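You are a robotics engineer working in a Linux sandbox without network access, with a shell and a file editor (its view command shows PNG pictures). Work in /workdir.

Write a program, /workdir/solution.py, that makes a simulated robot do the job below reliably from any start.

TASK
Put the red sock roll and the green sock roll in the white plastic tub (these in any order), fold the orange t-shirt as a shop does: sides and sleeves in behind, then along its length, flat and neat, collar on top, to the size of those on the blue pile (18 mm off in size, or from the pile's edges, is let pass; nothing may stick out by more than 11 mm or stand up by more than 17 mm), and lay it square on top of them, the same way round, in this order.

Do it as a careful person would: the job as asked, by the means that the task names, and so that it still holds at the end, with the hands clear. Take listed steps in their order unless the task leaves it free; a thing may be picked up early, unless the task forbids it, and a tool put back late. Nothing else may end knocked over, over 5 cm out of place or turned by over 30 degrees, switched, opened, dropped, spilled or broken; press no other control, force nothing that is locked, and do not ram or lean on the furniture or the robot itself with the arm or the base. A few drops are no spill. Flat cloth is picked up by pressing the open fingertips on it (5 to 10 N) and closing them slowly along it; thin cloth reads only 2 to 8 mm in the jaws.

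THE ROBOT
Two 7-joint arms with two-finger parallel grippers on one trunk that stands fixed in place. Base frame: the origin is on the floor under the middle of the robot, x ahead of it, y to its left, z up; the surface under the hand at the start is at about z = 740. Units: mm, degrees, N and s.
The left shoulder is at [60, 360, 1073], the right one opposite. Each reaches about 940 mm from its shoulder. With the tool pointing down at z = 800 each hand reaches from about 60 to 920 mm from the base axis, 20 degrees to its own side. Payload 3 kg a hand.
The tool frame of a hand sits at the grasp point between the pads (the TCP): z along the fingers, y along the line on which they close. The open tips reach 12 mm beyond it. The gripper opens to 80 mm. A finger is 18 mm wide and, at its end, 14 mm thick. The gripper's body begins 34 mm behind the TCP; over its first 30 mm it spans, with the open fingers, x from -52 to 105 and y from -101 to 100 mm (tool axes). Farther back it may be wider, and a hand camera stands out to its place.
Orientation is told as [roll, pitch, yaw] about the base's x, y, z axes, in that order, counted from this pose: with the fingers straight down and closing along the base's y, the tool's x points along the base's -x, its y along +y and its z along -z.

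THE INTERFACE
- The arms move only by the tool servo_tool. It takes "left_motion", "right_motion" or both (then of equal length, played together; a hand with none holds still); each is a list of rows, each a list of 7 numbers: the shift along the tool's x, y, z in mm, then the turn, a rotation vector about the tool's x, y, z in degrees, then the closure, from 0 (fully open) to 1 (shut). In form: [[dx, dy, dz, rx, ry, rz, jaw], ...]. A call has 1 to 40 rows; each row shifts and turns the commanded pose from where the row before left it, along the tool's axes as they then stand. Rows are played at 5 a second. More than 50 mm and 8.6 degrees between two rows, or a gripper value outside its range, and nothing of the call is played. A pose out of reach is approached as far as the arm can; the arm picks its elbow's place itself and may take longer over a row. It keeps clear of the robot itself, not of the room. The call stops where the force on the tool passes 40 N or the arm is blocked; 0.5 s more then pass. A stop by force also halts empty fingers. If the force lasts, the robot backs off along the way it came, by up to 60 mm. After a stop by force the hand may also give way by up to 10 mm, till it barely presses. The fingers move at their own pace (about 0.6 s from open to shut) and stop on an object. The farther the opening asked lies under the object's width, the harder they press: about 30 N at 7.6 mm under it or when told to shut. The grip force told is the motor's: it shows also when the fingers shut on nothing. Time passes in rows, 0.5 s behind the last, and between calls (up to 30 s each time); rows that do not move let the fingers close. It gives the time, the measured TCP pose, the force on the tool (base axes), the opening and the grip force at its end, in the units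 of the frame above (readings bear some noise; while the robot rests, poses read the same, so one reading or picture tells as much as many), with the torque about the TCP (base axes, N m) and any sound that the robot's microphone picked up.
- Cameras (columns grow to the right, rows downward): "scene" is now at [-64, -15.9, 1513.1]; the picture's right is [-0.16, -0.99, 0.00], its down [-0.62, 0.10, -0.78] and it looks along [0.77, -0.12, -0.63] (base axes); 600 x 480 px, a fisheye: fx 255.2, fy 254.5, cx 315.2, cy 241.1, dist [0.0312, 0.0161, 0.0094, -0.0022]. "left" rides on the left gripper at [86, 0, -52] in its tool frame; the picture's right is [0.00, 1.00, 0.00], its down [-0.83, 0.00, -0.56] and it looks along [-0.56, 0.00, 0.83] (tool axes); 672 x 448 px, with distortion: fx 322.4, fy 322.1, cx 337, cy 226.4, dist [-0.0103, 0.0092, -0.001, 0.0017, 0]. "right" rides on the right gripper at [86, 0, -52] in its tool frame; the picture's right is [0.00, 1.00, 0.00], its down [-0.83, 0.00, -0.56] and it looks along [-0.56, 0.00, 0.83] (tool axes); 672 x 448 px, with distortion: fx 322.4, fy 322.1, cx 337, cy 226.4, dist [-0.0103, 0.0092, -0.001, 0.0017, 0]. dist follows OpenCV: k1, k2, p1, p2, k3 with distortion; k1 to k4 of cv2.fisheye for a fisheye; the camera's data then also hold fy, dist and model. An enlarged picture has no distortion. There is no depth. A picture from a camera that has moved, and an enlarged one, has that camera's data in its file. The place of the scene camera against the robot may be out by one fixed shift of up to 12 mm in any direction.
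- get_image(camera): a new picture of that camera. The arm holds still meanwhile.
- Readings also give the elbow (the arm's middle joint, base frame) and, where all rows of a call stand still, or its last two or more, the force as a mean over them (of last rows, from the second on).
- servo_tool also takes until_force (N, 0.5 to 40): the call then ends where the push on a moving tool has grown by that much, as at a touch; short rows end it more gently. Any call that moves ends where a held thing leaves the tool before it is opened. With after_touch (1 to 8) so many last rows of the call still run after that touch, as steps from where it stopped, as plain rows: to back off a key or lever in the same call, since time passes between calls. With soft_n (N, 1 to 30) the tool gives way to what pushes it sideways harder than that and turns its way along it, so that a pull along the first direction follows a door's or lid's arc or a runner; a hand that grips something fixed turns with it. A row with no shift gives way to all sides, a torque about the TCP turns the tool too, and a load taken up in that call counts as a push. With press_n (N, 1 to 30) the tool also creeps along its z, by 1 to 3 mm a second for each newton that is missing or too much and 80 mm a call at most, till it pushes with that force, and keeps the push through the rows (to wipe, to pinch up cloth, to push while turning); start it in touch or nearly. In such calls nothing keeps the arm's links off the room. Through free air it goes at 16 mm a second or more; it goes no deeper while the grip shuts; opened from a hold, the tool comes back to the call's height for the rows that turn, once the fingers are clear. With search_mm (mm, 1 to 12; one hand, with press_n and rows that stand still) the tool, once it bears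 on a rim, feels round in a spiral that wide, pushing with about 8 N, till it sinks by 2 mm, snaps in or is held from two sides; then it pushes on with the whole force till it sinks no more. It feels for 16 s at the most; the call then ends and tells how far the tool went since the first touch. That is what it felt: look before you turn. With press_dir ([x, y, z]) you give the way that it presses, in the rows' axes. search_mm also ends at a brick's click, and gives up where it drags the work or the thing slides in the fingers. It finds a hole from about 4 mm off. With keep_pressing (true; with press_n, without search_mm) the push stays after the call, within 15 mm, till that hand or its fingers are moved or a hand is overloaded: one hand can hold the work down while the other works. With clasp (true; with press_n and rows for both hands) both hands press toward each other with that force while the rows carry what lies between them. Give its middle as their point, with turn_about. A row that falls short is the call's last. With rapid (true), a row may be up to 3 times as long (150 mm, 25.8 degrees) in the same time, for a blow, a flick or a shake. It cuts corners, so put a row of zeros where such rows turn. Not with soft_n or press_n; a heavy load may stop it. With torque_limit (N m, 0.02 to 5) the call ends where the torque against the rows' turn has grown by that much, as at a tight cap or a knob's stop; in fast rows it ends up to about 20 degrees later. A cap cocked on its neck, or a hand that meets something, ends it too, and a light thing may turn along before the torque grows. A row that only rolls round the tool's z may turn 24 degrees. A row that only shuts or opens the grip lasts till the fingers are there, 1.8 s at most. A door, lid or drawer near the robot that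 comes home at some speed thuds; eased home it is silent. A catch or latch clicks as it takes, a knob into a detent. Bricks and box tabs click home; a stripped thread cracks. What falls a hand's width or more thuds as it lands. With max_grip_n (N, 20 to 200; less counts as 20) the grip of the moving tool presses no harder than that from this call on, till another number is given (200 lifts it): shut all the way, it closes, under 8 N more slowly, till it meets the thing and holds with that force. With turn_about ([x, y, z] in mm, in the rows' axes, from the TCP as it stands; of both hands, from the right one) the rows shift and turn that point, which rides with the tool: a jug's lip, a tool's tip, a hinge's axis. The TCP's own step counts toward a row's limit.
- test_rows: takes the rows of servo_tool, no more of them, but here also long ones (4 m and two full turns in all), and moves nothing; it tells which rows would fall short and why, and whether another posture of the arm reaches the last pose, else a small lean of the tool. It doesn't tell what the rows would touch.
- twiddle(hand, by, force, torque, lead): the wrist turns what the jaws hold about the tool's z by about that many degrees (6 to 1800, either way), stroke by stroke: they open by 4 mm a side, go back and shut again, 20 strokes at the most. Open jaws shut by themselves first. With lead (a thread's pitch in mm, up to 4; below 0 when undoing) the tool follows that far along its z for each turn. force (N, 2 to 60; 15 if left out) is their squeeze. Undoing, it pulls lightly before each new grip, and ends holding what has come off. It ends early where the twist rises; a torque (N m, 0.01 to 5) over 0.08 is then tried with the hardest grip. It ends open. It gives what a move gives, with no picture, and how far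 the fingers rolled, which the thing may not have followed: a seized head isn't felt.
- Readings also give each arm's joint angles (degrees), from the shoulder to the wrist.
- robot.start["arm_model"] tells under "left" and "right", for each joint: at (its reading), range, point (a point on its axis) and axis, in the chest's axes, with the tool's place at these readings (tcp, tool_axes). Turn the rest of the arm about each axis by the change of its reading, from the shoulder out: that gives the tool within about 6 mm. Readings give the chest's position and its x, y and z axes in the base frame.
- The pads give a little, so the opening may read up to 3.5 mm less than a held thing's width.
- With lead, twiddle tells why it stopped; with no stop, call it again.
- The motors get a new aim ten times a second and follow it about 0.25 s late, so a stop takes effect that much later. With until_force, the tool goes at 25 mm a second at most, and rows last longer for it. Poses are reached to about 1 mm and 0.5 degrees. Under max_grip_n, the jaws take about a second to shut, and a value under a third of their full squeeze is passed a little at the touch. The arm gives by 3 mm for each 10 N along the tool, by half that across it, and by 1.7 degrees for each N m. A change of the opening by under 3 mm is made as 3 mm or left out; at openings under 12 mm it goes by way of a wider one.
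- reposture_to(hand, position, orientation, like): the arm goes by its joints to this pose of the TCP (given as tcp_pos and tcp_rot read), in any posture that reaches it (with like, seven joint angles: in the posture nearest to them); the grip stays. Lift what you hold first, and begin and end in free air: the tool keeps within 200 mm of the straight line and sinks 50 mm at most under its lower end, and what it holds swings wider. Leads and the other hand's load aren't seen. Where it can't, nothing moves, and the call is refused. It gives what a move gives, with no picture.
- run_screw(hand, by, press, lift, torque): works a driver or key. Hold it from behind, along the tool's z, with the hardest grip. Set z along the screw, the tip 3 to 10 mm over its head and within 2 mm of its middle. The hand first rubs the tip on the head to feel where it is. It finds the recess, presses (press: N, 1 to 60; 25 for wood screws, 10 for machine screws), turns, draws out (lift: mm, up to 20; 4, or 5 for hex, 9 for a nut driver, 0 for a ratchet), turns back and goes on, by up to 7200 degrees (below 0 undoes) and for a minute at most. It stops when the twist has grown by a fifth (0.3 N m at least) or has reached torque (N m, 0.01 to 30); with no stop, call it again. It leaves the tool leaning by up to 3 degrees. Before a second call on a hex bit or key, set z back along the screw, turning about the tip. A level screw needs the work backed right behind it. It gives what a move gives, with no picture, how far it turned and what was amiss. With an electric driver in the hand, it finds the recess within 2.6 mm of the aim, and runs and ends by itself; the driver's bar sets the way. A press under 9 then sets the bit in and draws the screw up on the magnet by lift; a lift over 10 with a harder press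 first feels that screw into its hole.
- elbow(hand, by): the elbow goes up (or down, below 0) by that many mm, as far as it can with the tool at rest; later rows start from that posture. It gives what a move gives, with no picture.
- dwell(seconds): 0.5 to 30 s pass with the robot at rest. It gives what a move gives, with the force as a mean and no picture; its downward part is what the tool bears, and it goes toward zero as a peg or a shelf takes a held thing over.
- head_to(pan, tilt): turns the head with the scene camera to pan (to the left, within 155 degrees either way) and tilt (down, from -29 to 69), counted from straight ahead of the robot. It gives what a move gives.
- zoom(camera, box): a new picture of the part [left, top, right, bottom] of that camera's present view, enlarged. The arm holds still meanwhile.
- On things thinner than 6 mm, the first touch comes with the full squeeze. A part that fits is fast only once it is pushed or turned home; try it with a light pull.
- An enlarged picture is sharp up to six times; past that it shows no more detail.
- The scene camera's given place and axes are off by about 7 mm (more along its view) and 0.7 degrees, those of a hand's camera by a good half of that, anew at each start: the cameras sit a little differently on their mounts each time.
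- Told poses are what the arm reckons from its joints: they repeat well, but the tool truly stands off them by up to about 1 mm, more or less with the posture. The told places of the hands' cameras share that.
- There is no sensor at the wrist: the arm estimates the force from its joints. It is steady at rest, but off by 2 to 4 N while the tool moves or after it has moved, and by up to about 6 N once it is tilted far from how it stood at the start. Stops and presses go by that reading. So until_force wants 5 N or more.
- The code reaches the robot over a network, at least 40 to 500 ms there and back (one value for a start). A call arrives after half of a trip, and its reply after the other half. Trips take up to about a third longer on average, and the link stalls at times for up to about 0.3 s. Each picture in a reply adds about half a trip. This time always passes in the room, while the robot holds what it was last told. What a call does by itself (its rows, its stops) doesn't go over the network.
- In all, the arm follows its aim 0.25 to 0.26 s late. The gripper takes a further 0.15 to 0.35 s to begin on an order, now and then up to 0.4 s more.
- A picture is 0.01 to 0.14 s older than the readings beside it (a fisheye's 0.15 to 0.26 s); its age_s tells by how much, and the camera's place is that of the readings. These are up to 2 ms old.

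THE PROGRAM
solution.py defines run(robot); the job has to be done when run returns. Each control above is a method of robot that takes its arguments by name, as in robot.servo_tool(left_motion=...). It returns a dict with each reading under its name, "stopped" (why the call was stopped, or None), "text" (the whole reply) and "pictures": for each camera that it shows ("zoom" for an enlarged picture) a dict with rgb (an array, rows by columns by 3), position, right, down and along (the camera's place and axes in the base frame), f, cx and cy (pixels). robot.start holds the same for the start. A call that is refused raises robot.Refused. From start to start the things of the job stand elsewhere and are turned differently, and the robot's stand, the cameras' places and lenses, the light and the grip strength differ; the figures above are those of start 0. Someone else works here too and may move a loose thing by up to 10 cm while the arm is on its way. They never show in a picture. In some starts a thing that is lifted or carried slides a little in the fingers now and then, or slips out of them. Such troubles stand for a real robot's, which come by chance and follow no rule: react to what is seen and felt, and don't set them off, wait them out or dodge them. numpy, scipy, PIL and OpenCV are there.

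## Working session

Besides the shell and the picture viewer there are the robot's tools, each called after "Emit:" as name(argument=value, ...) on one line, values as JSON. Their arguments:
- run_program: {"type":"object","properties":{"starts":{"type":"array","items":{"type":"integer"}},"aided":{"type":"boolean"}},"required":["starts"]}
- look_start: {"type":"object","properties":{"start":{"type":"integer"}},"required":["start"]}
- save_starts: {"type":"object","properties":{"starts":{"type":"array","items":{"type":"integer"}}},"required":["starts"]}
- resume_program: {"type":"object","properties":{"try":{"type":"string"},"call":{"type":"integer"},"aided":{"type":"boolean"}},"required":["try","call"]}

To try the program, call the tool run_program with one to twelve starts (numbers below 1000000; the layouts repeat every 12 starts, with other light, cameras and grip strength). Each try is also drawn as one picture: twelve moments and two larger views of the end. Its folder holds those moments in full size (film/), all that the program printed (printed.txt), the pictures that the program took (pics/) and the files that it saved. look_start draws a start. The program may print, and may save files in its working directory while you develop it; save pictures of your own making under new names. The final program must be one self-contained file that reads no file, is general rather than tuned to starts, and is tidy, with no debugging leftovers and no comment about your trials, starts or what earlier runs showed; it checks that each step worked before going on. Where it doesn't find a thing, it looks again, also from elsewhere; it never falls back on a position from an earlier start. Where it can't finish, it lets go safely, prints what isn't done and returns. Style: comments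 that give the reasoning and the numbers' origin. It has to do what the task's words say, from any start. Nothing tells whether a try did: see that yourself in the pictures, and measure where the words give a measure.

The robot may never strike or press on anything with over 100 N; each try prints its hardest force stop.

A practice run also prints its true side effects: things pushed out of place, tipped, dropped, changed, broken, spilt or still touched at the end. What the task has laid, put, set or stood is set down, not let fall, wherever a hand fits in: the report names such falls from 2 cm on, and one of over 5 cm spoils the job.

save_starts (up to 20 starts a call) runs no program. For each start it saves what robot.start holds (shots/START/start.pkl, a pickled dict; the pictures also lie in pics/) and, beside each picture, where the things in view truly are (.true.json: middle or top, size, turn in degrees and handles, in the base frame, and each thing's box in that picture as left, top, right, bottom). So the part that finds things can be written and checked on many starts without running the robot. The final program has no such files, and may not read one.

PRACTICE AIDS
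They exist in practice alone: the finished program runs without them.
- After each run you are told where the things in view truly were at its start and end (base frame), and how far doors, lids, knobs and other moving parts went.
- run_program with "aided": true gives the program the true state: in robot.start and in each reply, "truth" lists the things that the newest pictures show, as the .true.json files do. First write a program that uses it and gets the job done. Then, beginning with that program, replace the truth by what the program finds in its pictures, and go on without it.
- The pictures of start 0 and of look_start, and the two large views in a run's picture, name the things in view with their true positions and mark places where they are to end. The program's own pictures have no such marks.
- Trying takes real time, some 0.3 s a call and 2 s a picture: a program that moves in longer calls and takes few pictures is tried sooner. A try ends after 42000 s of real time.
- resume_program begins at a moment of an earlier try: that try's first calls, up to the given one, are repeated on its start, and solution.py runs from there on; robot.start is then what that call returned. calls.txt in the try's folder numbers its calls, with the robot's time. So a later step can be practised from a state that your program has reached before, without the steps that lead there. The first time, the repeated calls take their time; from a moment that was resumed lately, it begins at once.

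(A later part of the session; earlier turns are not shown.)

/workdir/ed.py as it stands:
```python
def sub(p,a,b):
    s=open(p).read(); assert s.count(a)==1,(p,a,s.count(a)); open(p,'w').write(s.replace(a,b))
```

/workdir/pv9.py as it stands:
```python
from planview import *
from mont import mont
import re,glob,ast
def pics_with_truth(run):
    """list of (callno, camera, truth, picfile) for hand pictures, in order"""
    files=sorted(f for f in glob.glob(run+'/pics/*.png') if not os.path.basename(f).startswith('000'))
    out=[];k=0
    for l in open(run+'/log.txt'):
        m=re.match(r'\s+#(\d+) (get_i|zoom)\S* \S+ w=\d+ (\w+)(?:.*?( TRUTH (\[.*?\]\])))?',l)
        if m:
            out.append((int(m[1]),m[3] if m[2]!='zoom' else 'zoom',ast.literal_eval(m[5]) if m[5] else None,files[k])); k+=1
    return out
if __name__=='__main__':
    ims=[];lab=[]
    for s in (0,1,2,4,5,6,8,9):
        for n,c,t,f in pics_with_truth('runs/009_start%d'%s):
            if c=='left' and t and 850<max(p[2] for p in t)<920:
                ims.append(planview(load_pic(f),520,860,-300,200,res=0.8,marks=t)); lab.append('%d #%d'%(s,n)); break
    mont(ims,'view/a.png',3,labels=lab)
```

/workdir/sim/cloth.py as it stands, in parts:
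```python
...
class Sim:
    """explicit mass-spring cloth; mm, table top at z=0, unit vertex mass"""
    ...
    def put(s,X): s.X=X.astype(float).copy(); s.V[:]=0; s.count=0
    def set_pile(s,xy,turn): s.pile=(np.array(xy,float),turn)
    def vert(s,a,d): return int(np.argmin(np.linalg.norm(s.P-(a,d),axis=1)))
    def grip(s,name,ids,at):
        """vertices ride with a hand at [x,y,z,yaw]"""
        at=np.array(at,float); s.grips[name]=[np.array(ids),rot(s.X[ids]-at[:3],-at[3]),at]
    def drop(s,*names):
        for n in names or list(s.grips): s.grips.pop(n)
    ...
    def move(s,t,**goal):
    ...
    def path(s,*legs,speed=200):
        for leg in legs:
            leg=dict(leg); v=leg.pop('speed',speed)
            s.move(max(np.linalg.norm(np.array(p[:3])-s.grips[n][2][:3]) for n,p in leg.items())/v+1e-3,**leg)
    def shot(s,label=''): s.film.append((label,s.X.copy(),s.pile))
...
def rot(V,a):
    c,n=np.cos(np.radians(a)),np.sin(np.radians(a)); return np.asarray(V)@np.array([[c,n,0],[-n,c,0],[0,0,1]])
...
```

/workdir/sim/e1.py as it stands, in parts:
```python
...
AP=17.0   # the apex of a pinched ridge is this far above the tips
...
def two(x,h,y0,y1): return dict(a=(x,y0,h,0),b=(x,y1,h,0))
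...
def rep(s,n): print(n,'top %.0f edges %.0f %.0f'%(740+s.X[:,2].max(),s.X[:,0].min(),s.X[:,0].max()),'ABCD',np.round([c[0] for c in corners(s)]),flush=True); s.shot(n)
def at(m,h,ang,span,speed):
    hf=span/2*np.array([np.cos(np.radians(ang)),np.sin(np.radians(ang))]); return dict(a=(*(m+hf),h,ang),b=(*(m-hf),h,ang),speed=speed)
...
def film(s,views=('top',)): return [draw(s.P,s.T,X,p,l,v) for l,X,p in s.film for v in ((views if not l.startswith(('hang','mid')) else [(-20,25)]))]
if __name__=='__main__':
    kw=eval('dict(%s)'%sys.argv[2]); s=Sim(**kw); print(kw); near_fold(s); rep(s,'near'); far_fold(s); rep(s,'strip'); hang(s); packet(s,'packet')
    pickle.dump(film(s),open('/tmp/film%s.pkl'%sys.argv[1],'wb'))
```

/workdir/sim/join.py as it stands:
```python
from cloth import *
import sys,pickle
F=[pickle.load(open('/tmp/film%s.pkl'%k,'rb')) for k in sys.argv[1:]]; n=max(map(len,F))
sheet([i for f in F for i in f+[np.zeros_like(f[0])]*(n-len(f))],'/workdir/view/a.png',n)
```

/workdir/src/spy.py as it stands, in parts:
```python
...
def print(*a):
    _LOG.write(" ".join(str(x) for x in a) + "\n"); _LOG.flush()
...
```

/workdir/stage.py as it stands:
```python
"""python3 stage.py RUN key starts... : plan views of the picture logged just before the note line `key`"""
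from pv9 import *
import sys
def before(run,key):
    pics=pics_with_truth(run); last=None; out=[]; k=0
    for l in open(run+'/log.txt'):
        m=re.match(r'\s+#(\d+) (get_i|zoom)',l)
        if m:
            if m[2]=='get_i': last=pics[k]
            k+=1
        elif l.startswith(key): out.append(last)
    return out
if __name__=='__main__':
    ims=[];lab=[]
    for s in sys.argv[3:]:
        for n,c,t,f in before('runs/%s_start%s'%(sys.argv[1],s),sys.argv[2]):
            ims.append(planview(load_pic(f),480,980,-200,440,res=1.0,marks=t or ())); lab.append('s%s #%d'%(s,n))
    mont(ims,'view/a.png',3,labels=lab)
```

View /workdir/view/strips.png

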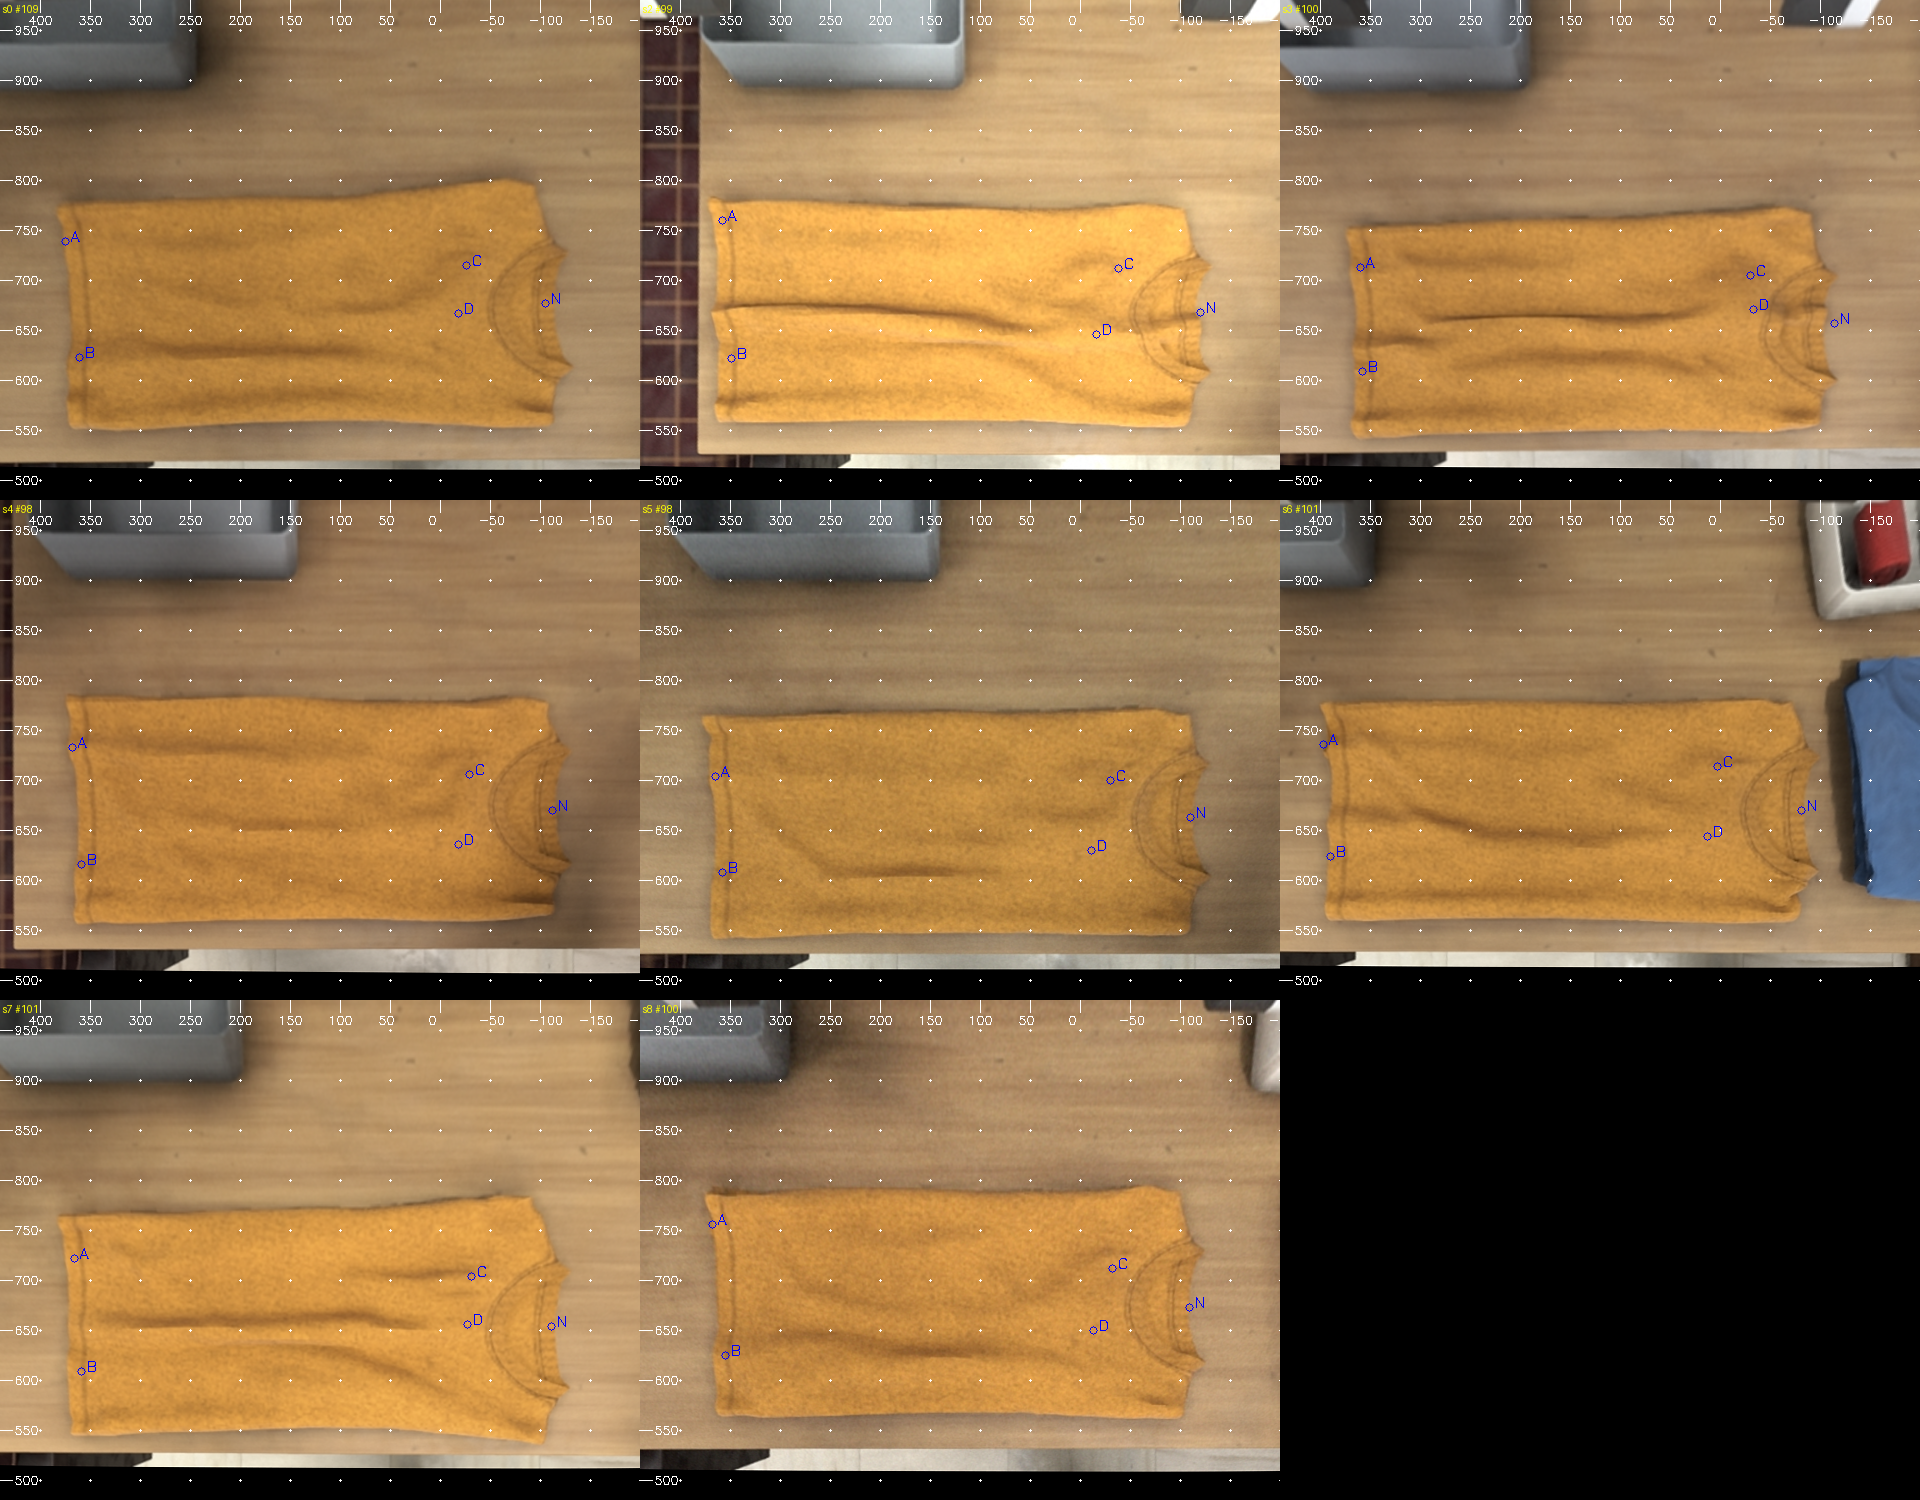

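View /workdir/view/packets.png

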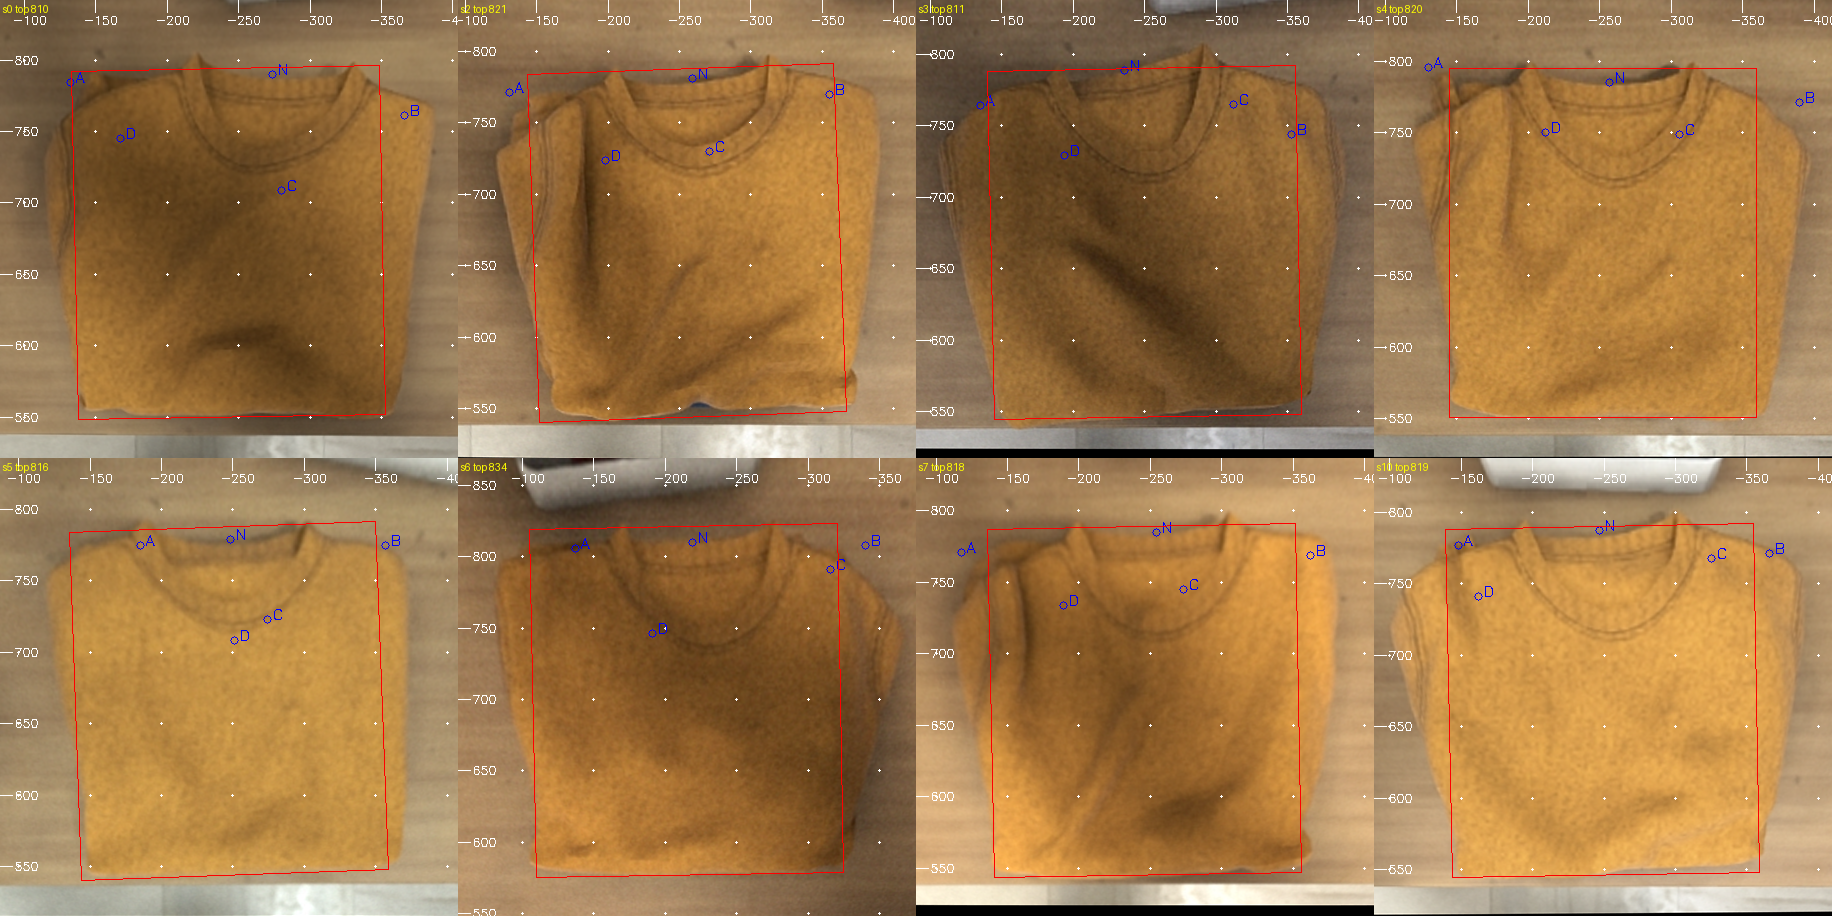

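```bash
cd /workdir && grep -H "^spread" runs/013_start*/log.txt | cut -c1-200; python3 stage.py 013 spread 0 2 3 4 5 6 9 && python3 -c "
from PIL import Image
im=Image.open('view/a.png'); print(im.size); im.resize((im.size[0]*3//4,im.size[1]*3//4)).save('view/a.png')"
```

```text
runs/013_start0/log.txt:spread [[ 764.8 -117.5] 86.4 m0.9] [[ 739.1 -136. ] 76.4 m1.9] 422.461 0.066
runs/013_start10/log.txt:spread [[ 758.9 -113.5] 89.8 m1.3] [[ 726.4 -146.9] 74.8 m1.6] 415.544 0.058
runs/013_start11/log.txt:spread [[ 755.2 -114.4] 85.0 m1.4] [[ 734.8 -124.6] 77.1 m1.4] 427.627 0.074
runs/013_start2/log.txt:spread [[ 754.4 -125.8] 86.1 m1.3] [[ 733.9 -138.5] 78.0 m1.2] 425.932 0.066
runs/013_start3/log.txt:spread [[ 743.2 -105.8] 78.1 m1.2] [[ 731.  -111.2] 72.0 m0.9] 429.863 0.083
runs/013_start4/log.txt:spread [[ 751.  -120.2] 83.8 m1.0] [[ 723.  -133.5] 74.1 m0.8] 425.439 0.066
runs/013_start5/log.txt:spread [[ 751.1 -117.6] 84.1 m0.7] [[ 730.3 -128.4] 75.6 m0.8] 427.875 0.085
runs/013_start6/log.txt:spread [[764.3 -83.1] 85.3 m1.2] [[750.  -93.3] 80.0 m1.2] 424.631 0.071
runs/013_start7/log.txt:spread [[ 754.9 -113.8] 86.9 m1.1] [[ 732.  -128.1] 77.3 m1.2] 426.675 0.065
runs/013_start8/log.txt:spread [[ 746.9 -118.4] 80.9 m1.0] [[ 719.2 -130.2] 72.7 m0.9] 423.566 0.065
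runs/013_start9/log.txt:spread [[ 755.6 -122.8] 87.5 m0.9] [[1205.9  -21.4] 114.5 m6.5] 509.59 0.079
(1920, 1500)
```

View /workdir/view/a.png

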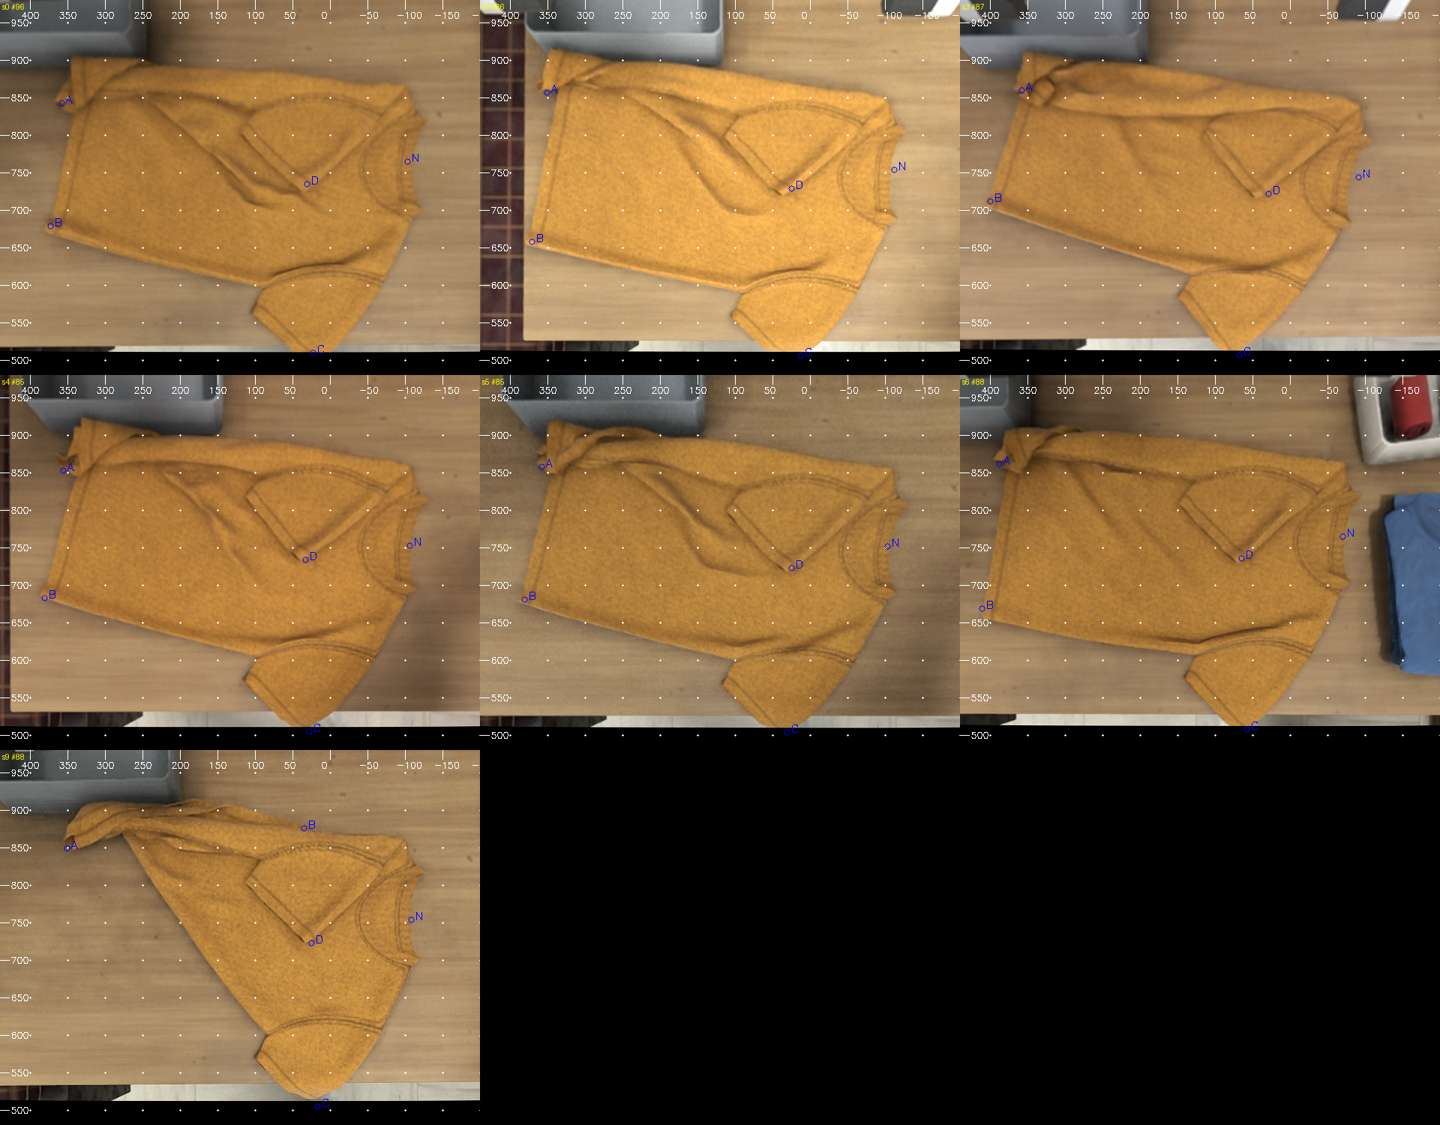

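```bash
cd /workdir
cat > sim/e2.py <<'E'
from e1 import *
Y0=-120
def spread2(s,F=872):
    y0,y1=Y0+44,Y0+471; P=s.P
    X=np.c_[np.full(s.n,470.)+np.where(P[:,0]<-107,-4,4)*np.minimum(np.abs(P[:,0]+107)/19,1),Y0+P[:,1],200+AP-np.abs(P[:,0]+107)]; s.put(X)
    s.grip('a',[s.vert(-107,44)],(470,y0,200,0)); s.grip('b',[s.vert(-107,471)],(470,y1,200,0)); s.move(0.6)
    s.path(dict(two(600,120,y0,y1),speed=235),dict(two(F-40,70,y0,y1),speed=200),dict(two(F,35,y0,y1),speed=125)); s.drop(); s.move(0.5)
def hold(s,name,pat,dz=None):
    i=s.vert(*pat); p=s.X[i]; s.grip(name,[i],(p[0],p[1],p[2]-8,0)); return p.copy()
def fold_over(s,W=208,near=562,prof=((0.12,.55),(.5,.85),(.85,.5),(1,0)),low=14):
    a,b=hold(s,'a',(256,127)),hold(s,'b',(165,470)); pa,pb=s.P[s.grips['a'][0][0]],s.P[s.grips['b'][0][0]]
    far=np.percentile(s.X[s.P[:,1]>260,0],98); shift=near+W-far
    s.path(dict(a=(a[0],a[1],12,0),b=(b[0],b[1],12,0),speed=80),dict(a=(a[0]+shift,a[1],12,0),b=(b[0]+shift,b[1],12,0),speed=120)); s.move(0.2); s.shot('in')
    ra,rb=near-(a[0]+shift),near-(b[0]+shift); k=8
    for u,v in prof:
        s.path(dict(a=(near-ra+u*(2*ra-k),a[1],low+v*(ra-low),0),b=(near-rb+u*(2*rb-k),b[1],low+v*(rb-low),0),speed=150 if u<1 else 90))
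    s.drop(); s.move(0.5)
def edges(s,v): m=np.abs(s.P[:,1]-v)<25; return s.X[m,0].min(),s.X[m,0].max()
def layers_at(s,x,y,n,r=14.5):
    d=np.hypot(s.X[:,0]-x,s.X[:,1]-y); near=np.nonzero(d<r)[0]; near=near[np.argsort(-s.X[near,2])]; groups=[]
    for i in near:
        for g in groups:
            if np.linalg.norm(s.P[g[0]]-s.P[i])<30 and abs(s.X[g[0],2]-s.X[i,2])<7: g.append(i); break
        else: groups.append([i])
    return [min(g,key=lambda i:d[i]) for g in groups[:n]]
def grab(s,name,x,y,n):
    ids=layers_at(s,x,y,n); s.grip(name,ids,(x,y,s.X[ids,2].min()-6,0)); off=s.grips[name][1]; off[:,2]=6+(off[:,2]-6)*0.6
def g_fold(s,H=110,end=-12,layers=2,prof=((.06,.35),(.2,.85),(.45,1),(.7,.85),(.9,.45),(1,0)),low=22):
    n,f=edges(s,50); y=s.X[:,1].min()+42; hem=np.median(s.X[s.P[:,1]>480,1]); n1,f1=edges(s,470); span=f-n-30
    grab(s,'a',f-15,y,layers); grab(s,'b',n+15,y,layers); ye=hem-42+end+12
    for u,v in prof:
        m=(n+f)/2+u*((n1+f1)-(n+f))/2
        s.path(dict(a=(m+span/2,y+u*(ye-y),low+v*(H-low),0),b=(m-span/2,y+u*(ye-y),low+v*(H-low),0),speed=180 if u<1 else 100))
        if u==.7: s.shot('mid')
    s.drop(); s.move(0.5)
def height_map(s,L):
    Z=np.zeros((64,64)); pts=np.vstack([np.einsum('j,ijk->ik',w,L[s.T]) for w in np.random.default_rng(0).dirichlet((1,1,1),40)]+[L])
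    ij=np.clip(((pts[:,:2]+160)/5).astype(int),0,63); np.maximum.at(Z,tuple(ij.T),pts[:,2]); return Z
def pack(s,n,turn=90):
    c=np.r_[s.pile[0],41] if s.pile is not None else np.r_[(s.X.max(0)+s.X.min(0))[:2]/2,0]
    L=rot(s.X-c,-(s.pile[1] if s.pile is not None else turn)); Z=height_map(s,L); z=Z[Z>0]
    w=[np.ptp(L[(L[:,0]>a)&(L[:,0]<b),1]) for a,b in ((-200,-60),(-40,20),(40,200))]
    print(n,'x %.0f..%.0f y %.0f..%.0f size %.0f x %.0f widths %s top %.0f median %.0f low %.0f'%(L[:,0].min(),L[:,0].max(),L[:,1].min(),L[:,1].max(),np.ptp(L[:,0]),np.ptp(L[:,1]),np.round(w),L[:,2].max(),np.median(z),L[:,2].min()),flush=True); s.shot(n)
def drag_on(s,H=58,layers=2):
    y=s.X[:,1].min(); m=s.X[:,1]<y+40; n,f=s.X[m,0].min(),s.X[m,0].max(); mid=(n+f)/2
    for name,x in (('a',f-16),('b',n+16)):
        c=np.nonzero((np.abs(s.X[:,0]-x)<12))[0]; i=c[np.argmin(s.X[c,1])]; s.grip(name,[i],(x,s.X[i,1],s.X[i,2]-4,0))
    s.set_pile((mid,y-25-114),90); ye=y-25-114-116
    P=lambda yy,h,v:dict(a=(f-16,yy,h,0),b=(n+16,yy,h,0),speed=v)
    s.path(P(y-12,H*0.9,80),P(y-50,H,120),P(ye+60,H,150),P(ye,52,100)); s.drop(); s.move(0.5)
def hang_open(s):
    y=s.X[:,1].max()-42; m=s.X[:,1]>y-30; n,f=s.X[m,0].min()+16,s.X[m,0].max()-16
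    grab(s,'a',f,y,6); grab(s,'b',n,y,6); s.set_pile((668,-250),0); here=np.array([(n+f)/2,y]); hang=y-s.X[:,1].min()
    last=np.array([668+118-42,-250.]); t=last-(hang+15,0)
    A=lambda m,h,ang,v:dict(a=(*(m+(f-n)/2*np.array([np.cos(np.radians(ang)),np.sin(np.radians(ang))])),h,ang),b=(*(m-(f-n)/2*np.array([np.cos(np.radians(ang)),np.sin(np.radians(ang))])),h,ang),speed=v)
    s.path(A(here-(0,60),130,0,150),A(here-(0,170),hang+60,0,150),*(A(here-(0,170)+(t-here+(0,170))*k,hang+60,-90*k,200) for k in np.linspace(0.25,1,4))); s.move(0.6); s.shot('hang')
    s.path(A(t+(15,0),41+hang-12,-90,60),A(last-(28,0),85,-90,130),A(last,66,-90,70)); s.drop(); s.move(0.5)
if __name__=='__main__':
    kw=eval('dict(%s)'%sys.argv[2]); s=Sim(**kw); print(kw); spread2(s); rep(s,'far flap'); fold_over(s); rep(s,'strip'); print([np.round(edges(s,v)) for v in (60,240,470)])
    np.save('/tmp/strip%s.npy'%sys.argv[1],s.X); g_fold(s); pack(s,'packet'); X=s.X.copy(); np.save('/tmp/pack%s.npy'%sys.argv[1],X)
    drag_on(s); pack(s,'B2'); s.put(X); s.pile=None; hang_open(s); pack(s,'B3')
    pickle.dump(film(s),open('/tmp/film%s.pkl'%sys.argv[1],'wb'))
E
cd sim && (python3 e2.py a "ell=9" > /tmp/a.txt 2>&1 & python3 e2.py b "ell=11,mu_t=0.5,mu_c=0.8" > /tmp/b.txt 2>&1; wait; cat /tmp/a.txt /tmp/b.txt; sed -i "s#'/workdir/view/a.png',n)#'/workdir/view/a.png',n if n<6 else (n+1)//2)#; s#n=max(map(len,F))#n=max(map(len,F)); n+=n%2*(n>5)#" join.py; python3 join.py a b)
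```

```text
{'ell': 9}
far flap top 757 edges 524 884 ABCD [601. 811. 713. 524.]
strip top 774 edges 561 774 ABCD [620. 693. 606. 714.]
[array([565., 774.]), array([563., 772.]), array([561., 769.])]
packet x -122..122 y -105..105 size 243 x 210 widths [208. 209. 209.] top 57 median 19 low 2
Traceback (most recent call last):
  File "/workdir/sim/e2.py", line 61, in <module>
    drag_on(s); pack(s,'B2'); s.put(X); s.pile=None; hang_open(s); pack(s,'B3')
                ~~~~^^^^^^^^
  File "/workdir/sim/e2.py", line 42, in pack
    w=[np.ptp(L[(L[:,0]>a)&(L[:,0]<b),1]) for a,b in ((-200,-60),(-40,20),(40,200))]
       ~~~~~~^^^^^^^^^^^^^^^^^^^^^^^^^^^^
ValueError: zero-size array to reduction operation maximum which has no identity
{'ell': 11, 'mu_t': 0.5, 'mu_c': 0.8}
far flap top 756 edges 523 887 ABCD [603. 812. 716. 523.]
strip top 767 edges 561 769 ABCD [636. 694. 601. 695.]
[array([561., 768.]), array([561., 769.]), array([561., 769.])]
packet x -122..122 y -104..104 size 244 x 209 widths [208. 209. 208.] top 33 median 19 low 2
Traceback (most recent call last):
  File "/workdir/sim/e2.py", line 61, in <module>
    drag_on(s); pack(s,'B2'); s.put(X); s.pile=None; hang_open(s); pack(s,'B3')
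                ~~~~^^^^^^^^
  File "/workdir/sim/e2.py", line 42, in pack
    w=[np.ptp(L[(L[:,0]>a)&(L[:,0]<b),1]) for a,b in ((-200,-60),(-40,20),(40,200))]
       ~~~~~~^^^^^^^^^^^^^^^^^^^^^^^^^^^^
ValueError: zero-size array to reduction operation maximum which has no identityTraceback (most recent call last):
  File "/workdir/sim/join.py", line 3, in <module>
    F=[pickle.load(open('/tmp/film%s.pkl'%k,'rb')) for k in sys.argv[1:]]; n=max(map(len,F)); n+=n%2*(n>5)
                   ~~~~^^^^^^^^^^^^^^^^^^^^^^^^^^
FileNotFoundError: [Errno 2] No such file or directory: '/tmp/filma.pkl'
```

View /workdir/view/a.png

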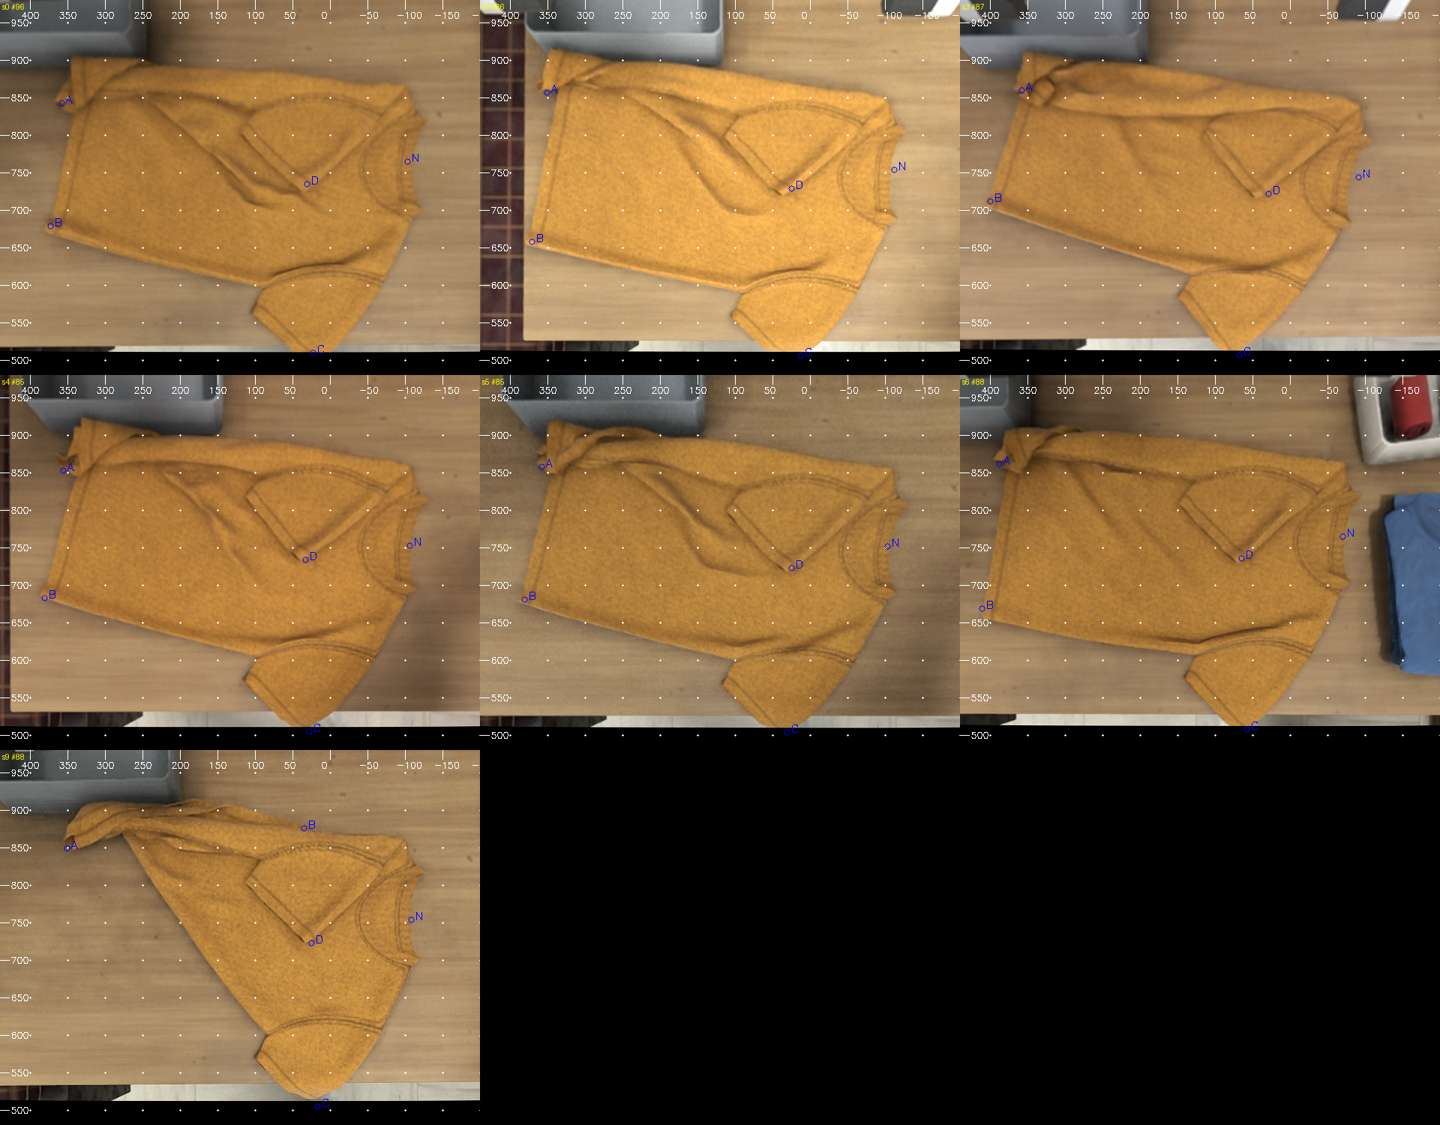

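```bash
cd /workdir/sim && python3 - <<'E'
import sys; sys.path.insert(0,'..')
from ed import sub
sub('e2.py',"w=[np.ptp(L[(L[:,0]>a)&(L[:,0]<b),1]) for","w=[np.ptp(np.r_[0,L[(L[:,0]>a)&(L[:,0]<b),1]]) for")
sub('e2.py',"s.path(P(y-12,H*0.9,80),P(y-50,H,120),P(ye+60,H,150),P(ye,52,100))","s.path(P(y-12,H*0.9,80),P(y-50,H,120),P(y-140,H,150)); s.shot('mid'); s.path(P(ye+60,H,150),P(ye,52,100))")
E
(python3 e2.py a "ell=9" > /tmp/a.txt 2>&1 & python3 e2.py b "ell=11,mu_t=0.5,mu_c=0.8" > /tmp/b.txt 2>&1; wait; cat /tmp/a.txt /tmp/b.txt; python3 join.py a b)
```

```text
{'ell': 9}
far flap top 757 edges 524 884 ABCD [601. 811. 713. 524.]
strip top 774 edges 561 774 ABCD [620. 693. 606. 714.]
[array([565., 774.]), array([563., 772.]), array([561., 769.])]
packet x -122..122 y -105..105 size 243 x 210 widths [208. 209. 209.] top 57 median 19 low 2
B2 x 327..498 y -56..132 size 172 x 188 widths [0. 0. 0.] top 42 median 34 low -39
B3 x -123..117 y -115..103 size 240 x 217 widths [210. 209. 205.] top 59 median 22 low -8
{'ell': 11, 'mu_t': 0.5, 'mu_c': 0.8}
far flap top 756 edges 523 887 ABCD [603. 812. 716. 523.]
strip top 767 edges 561 769 ABCD [636. 694. 601. 695.]
[array([561., 768.]), array([561., 769.]), array([561., 769.])]
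packet x -122..122 y -104..104 size 244 x 209 widths [208. 209. 208.] top 33 median 19 low 2
B2 x 416..628 y -111..91 size 211 x 202 widths [0. 0. 0.] top 28 median 18 low -39
B3 x -144..111 y -128..106 size 255 x 235 widths [216. 222. 210.] top 44 median 22 low -16
```

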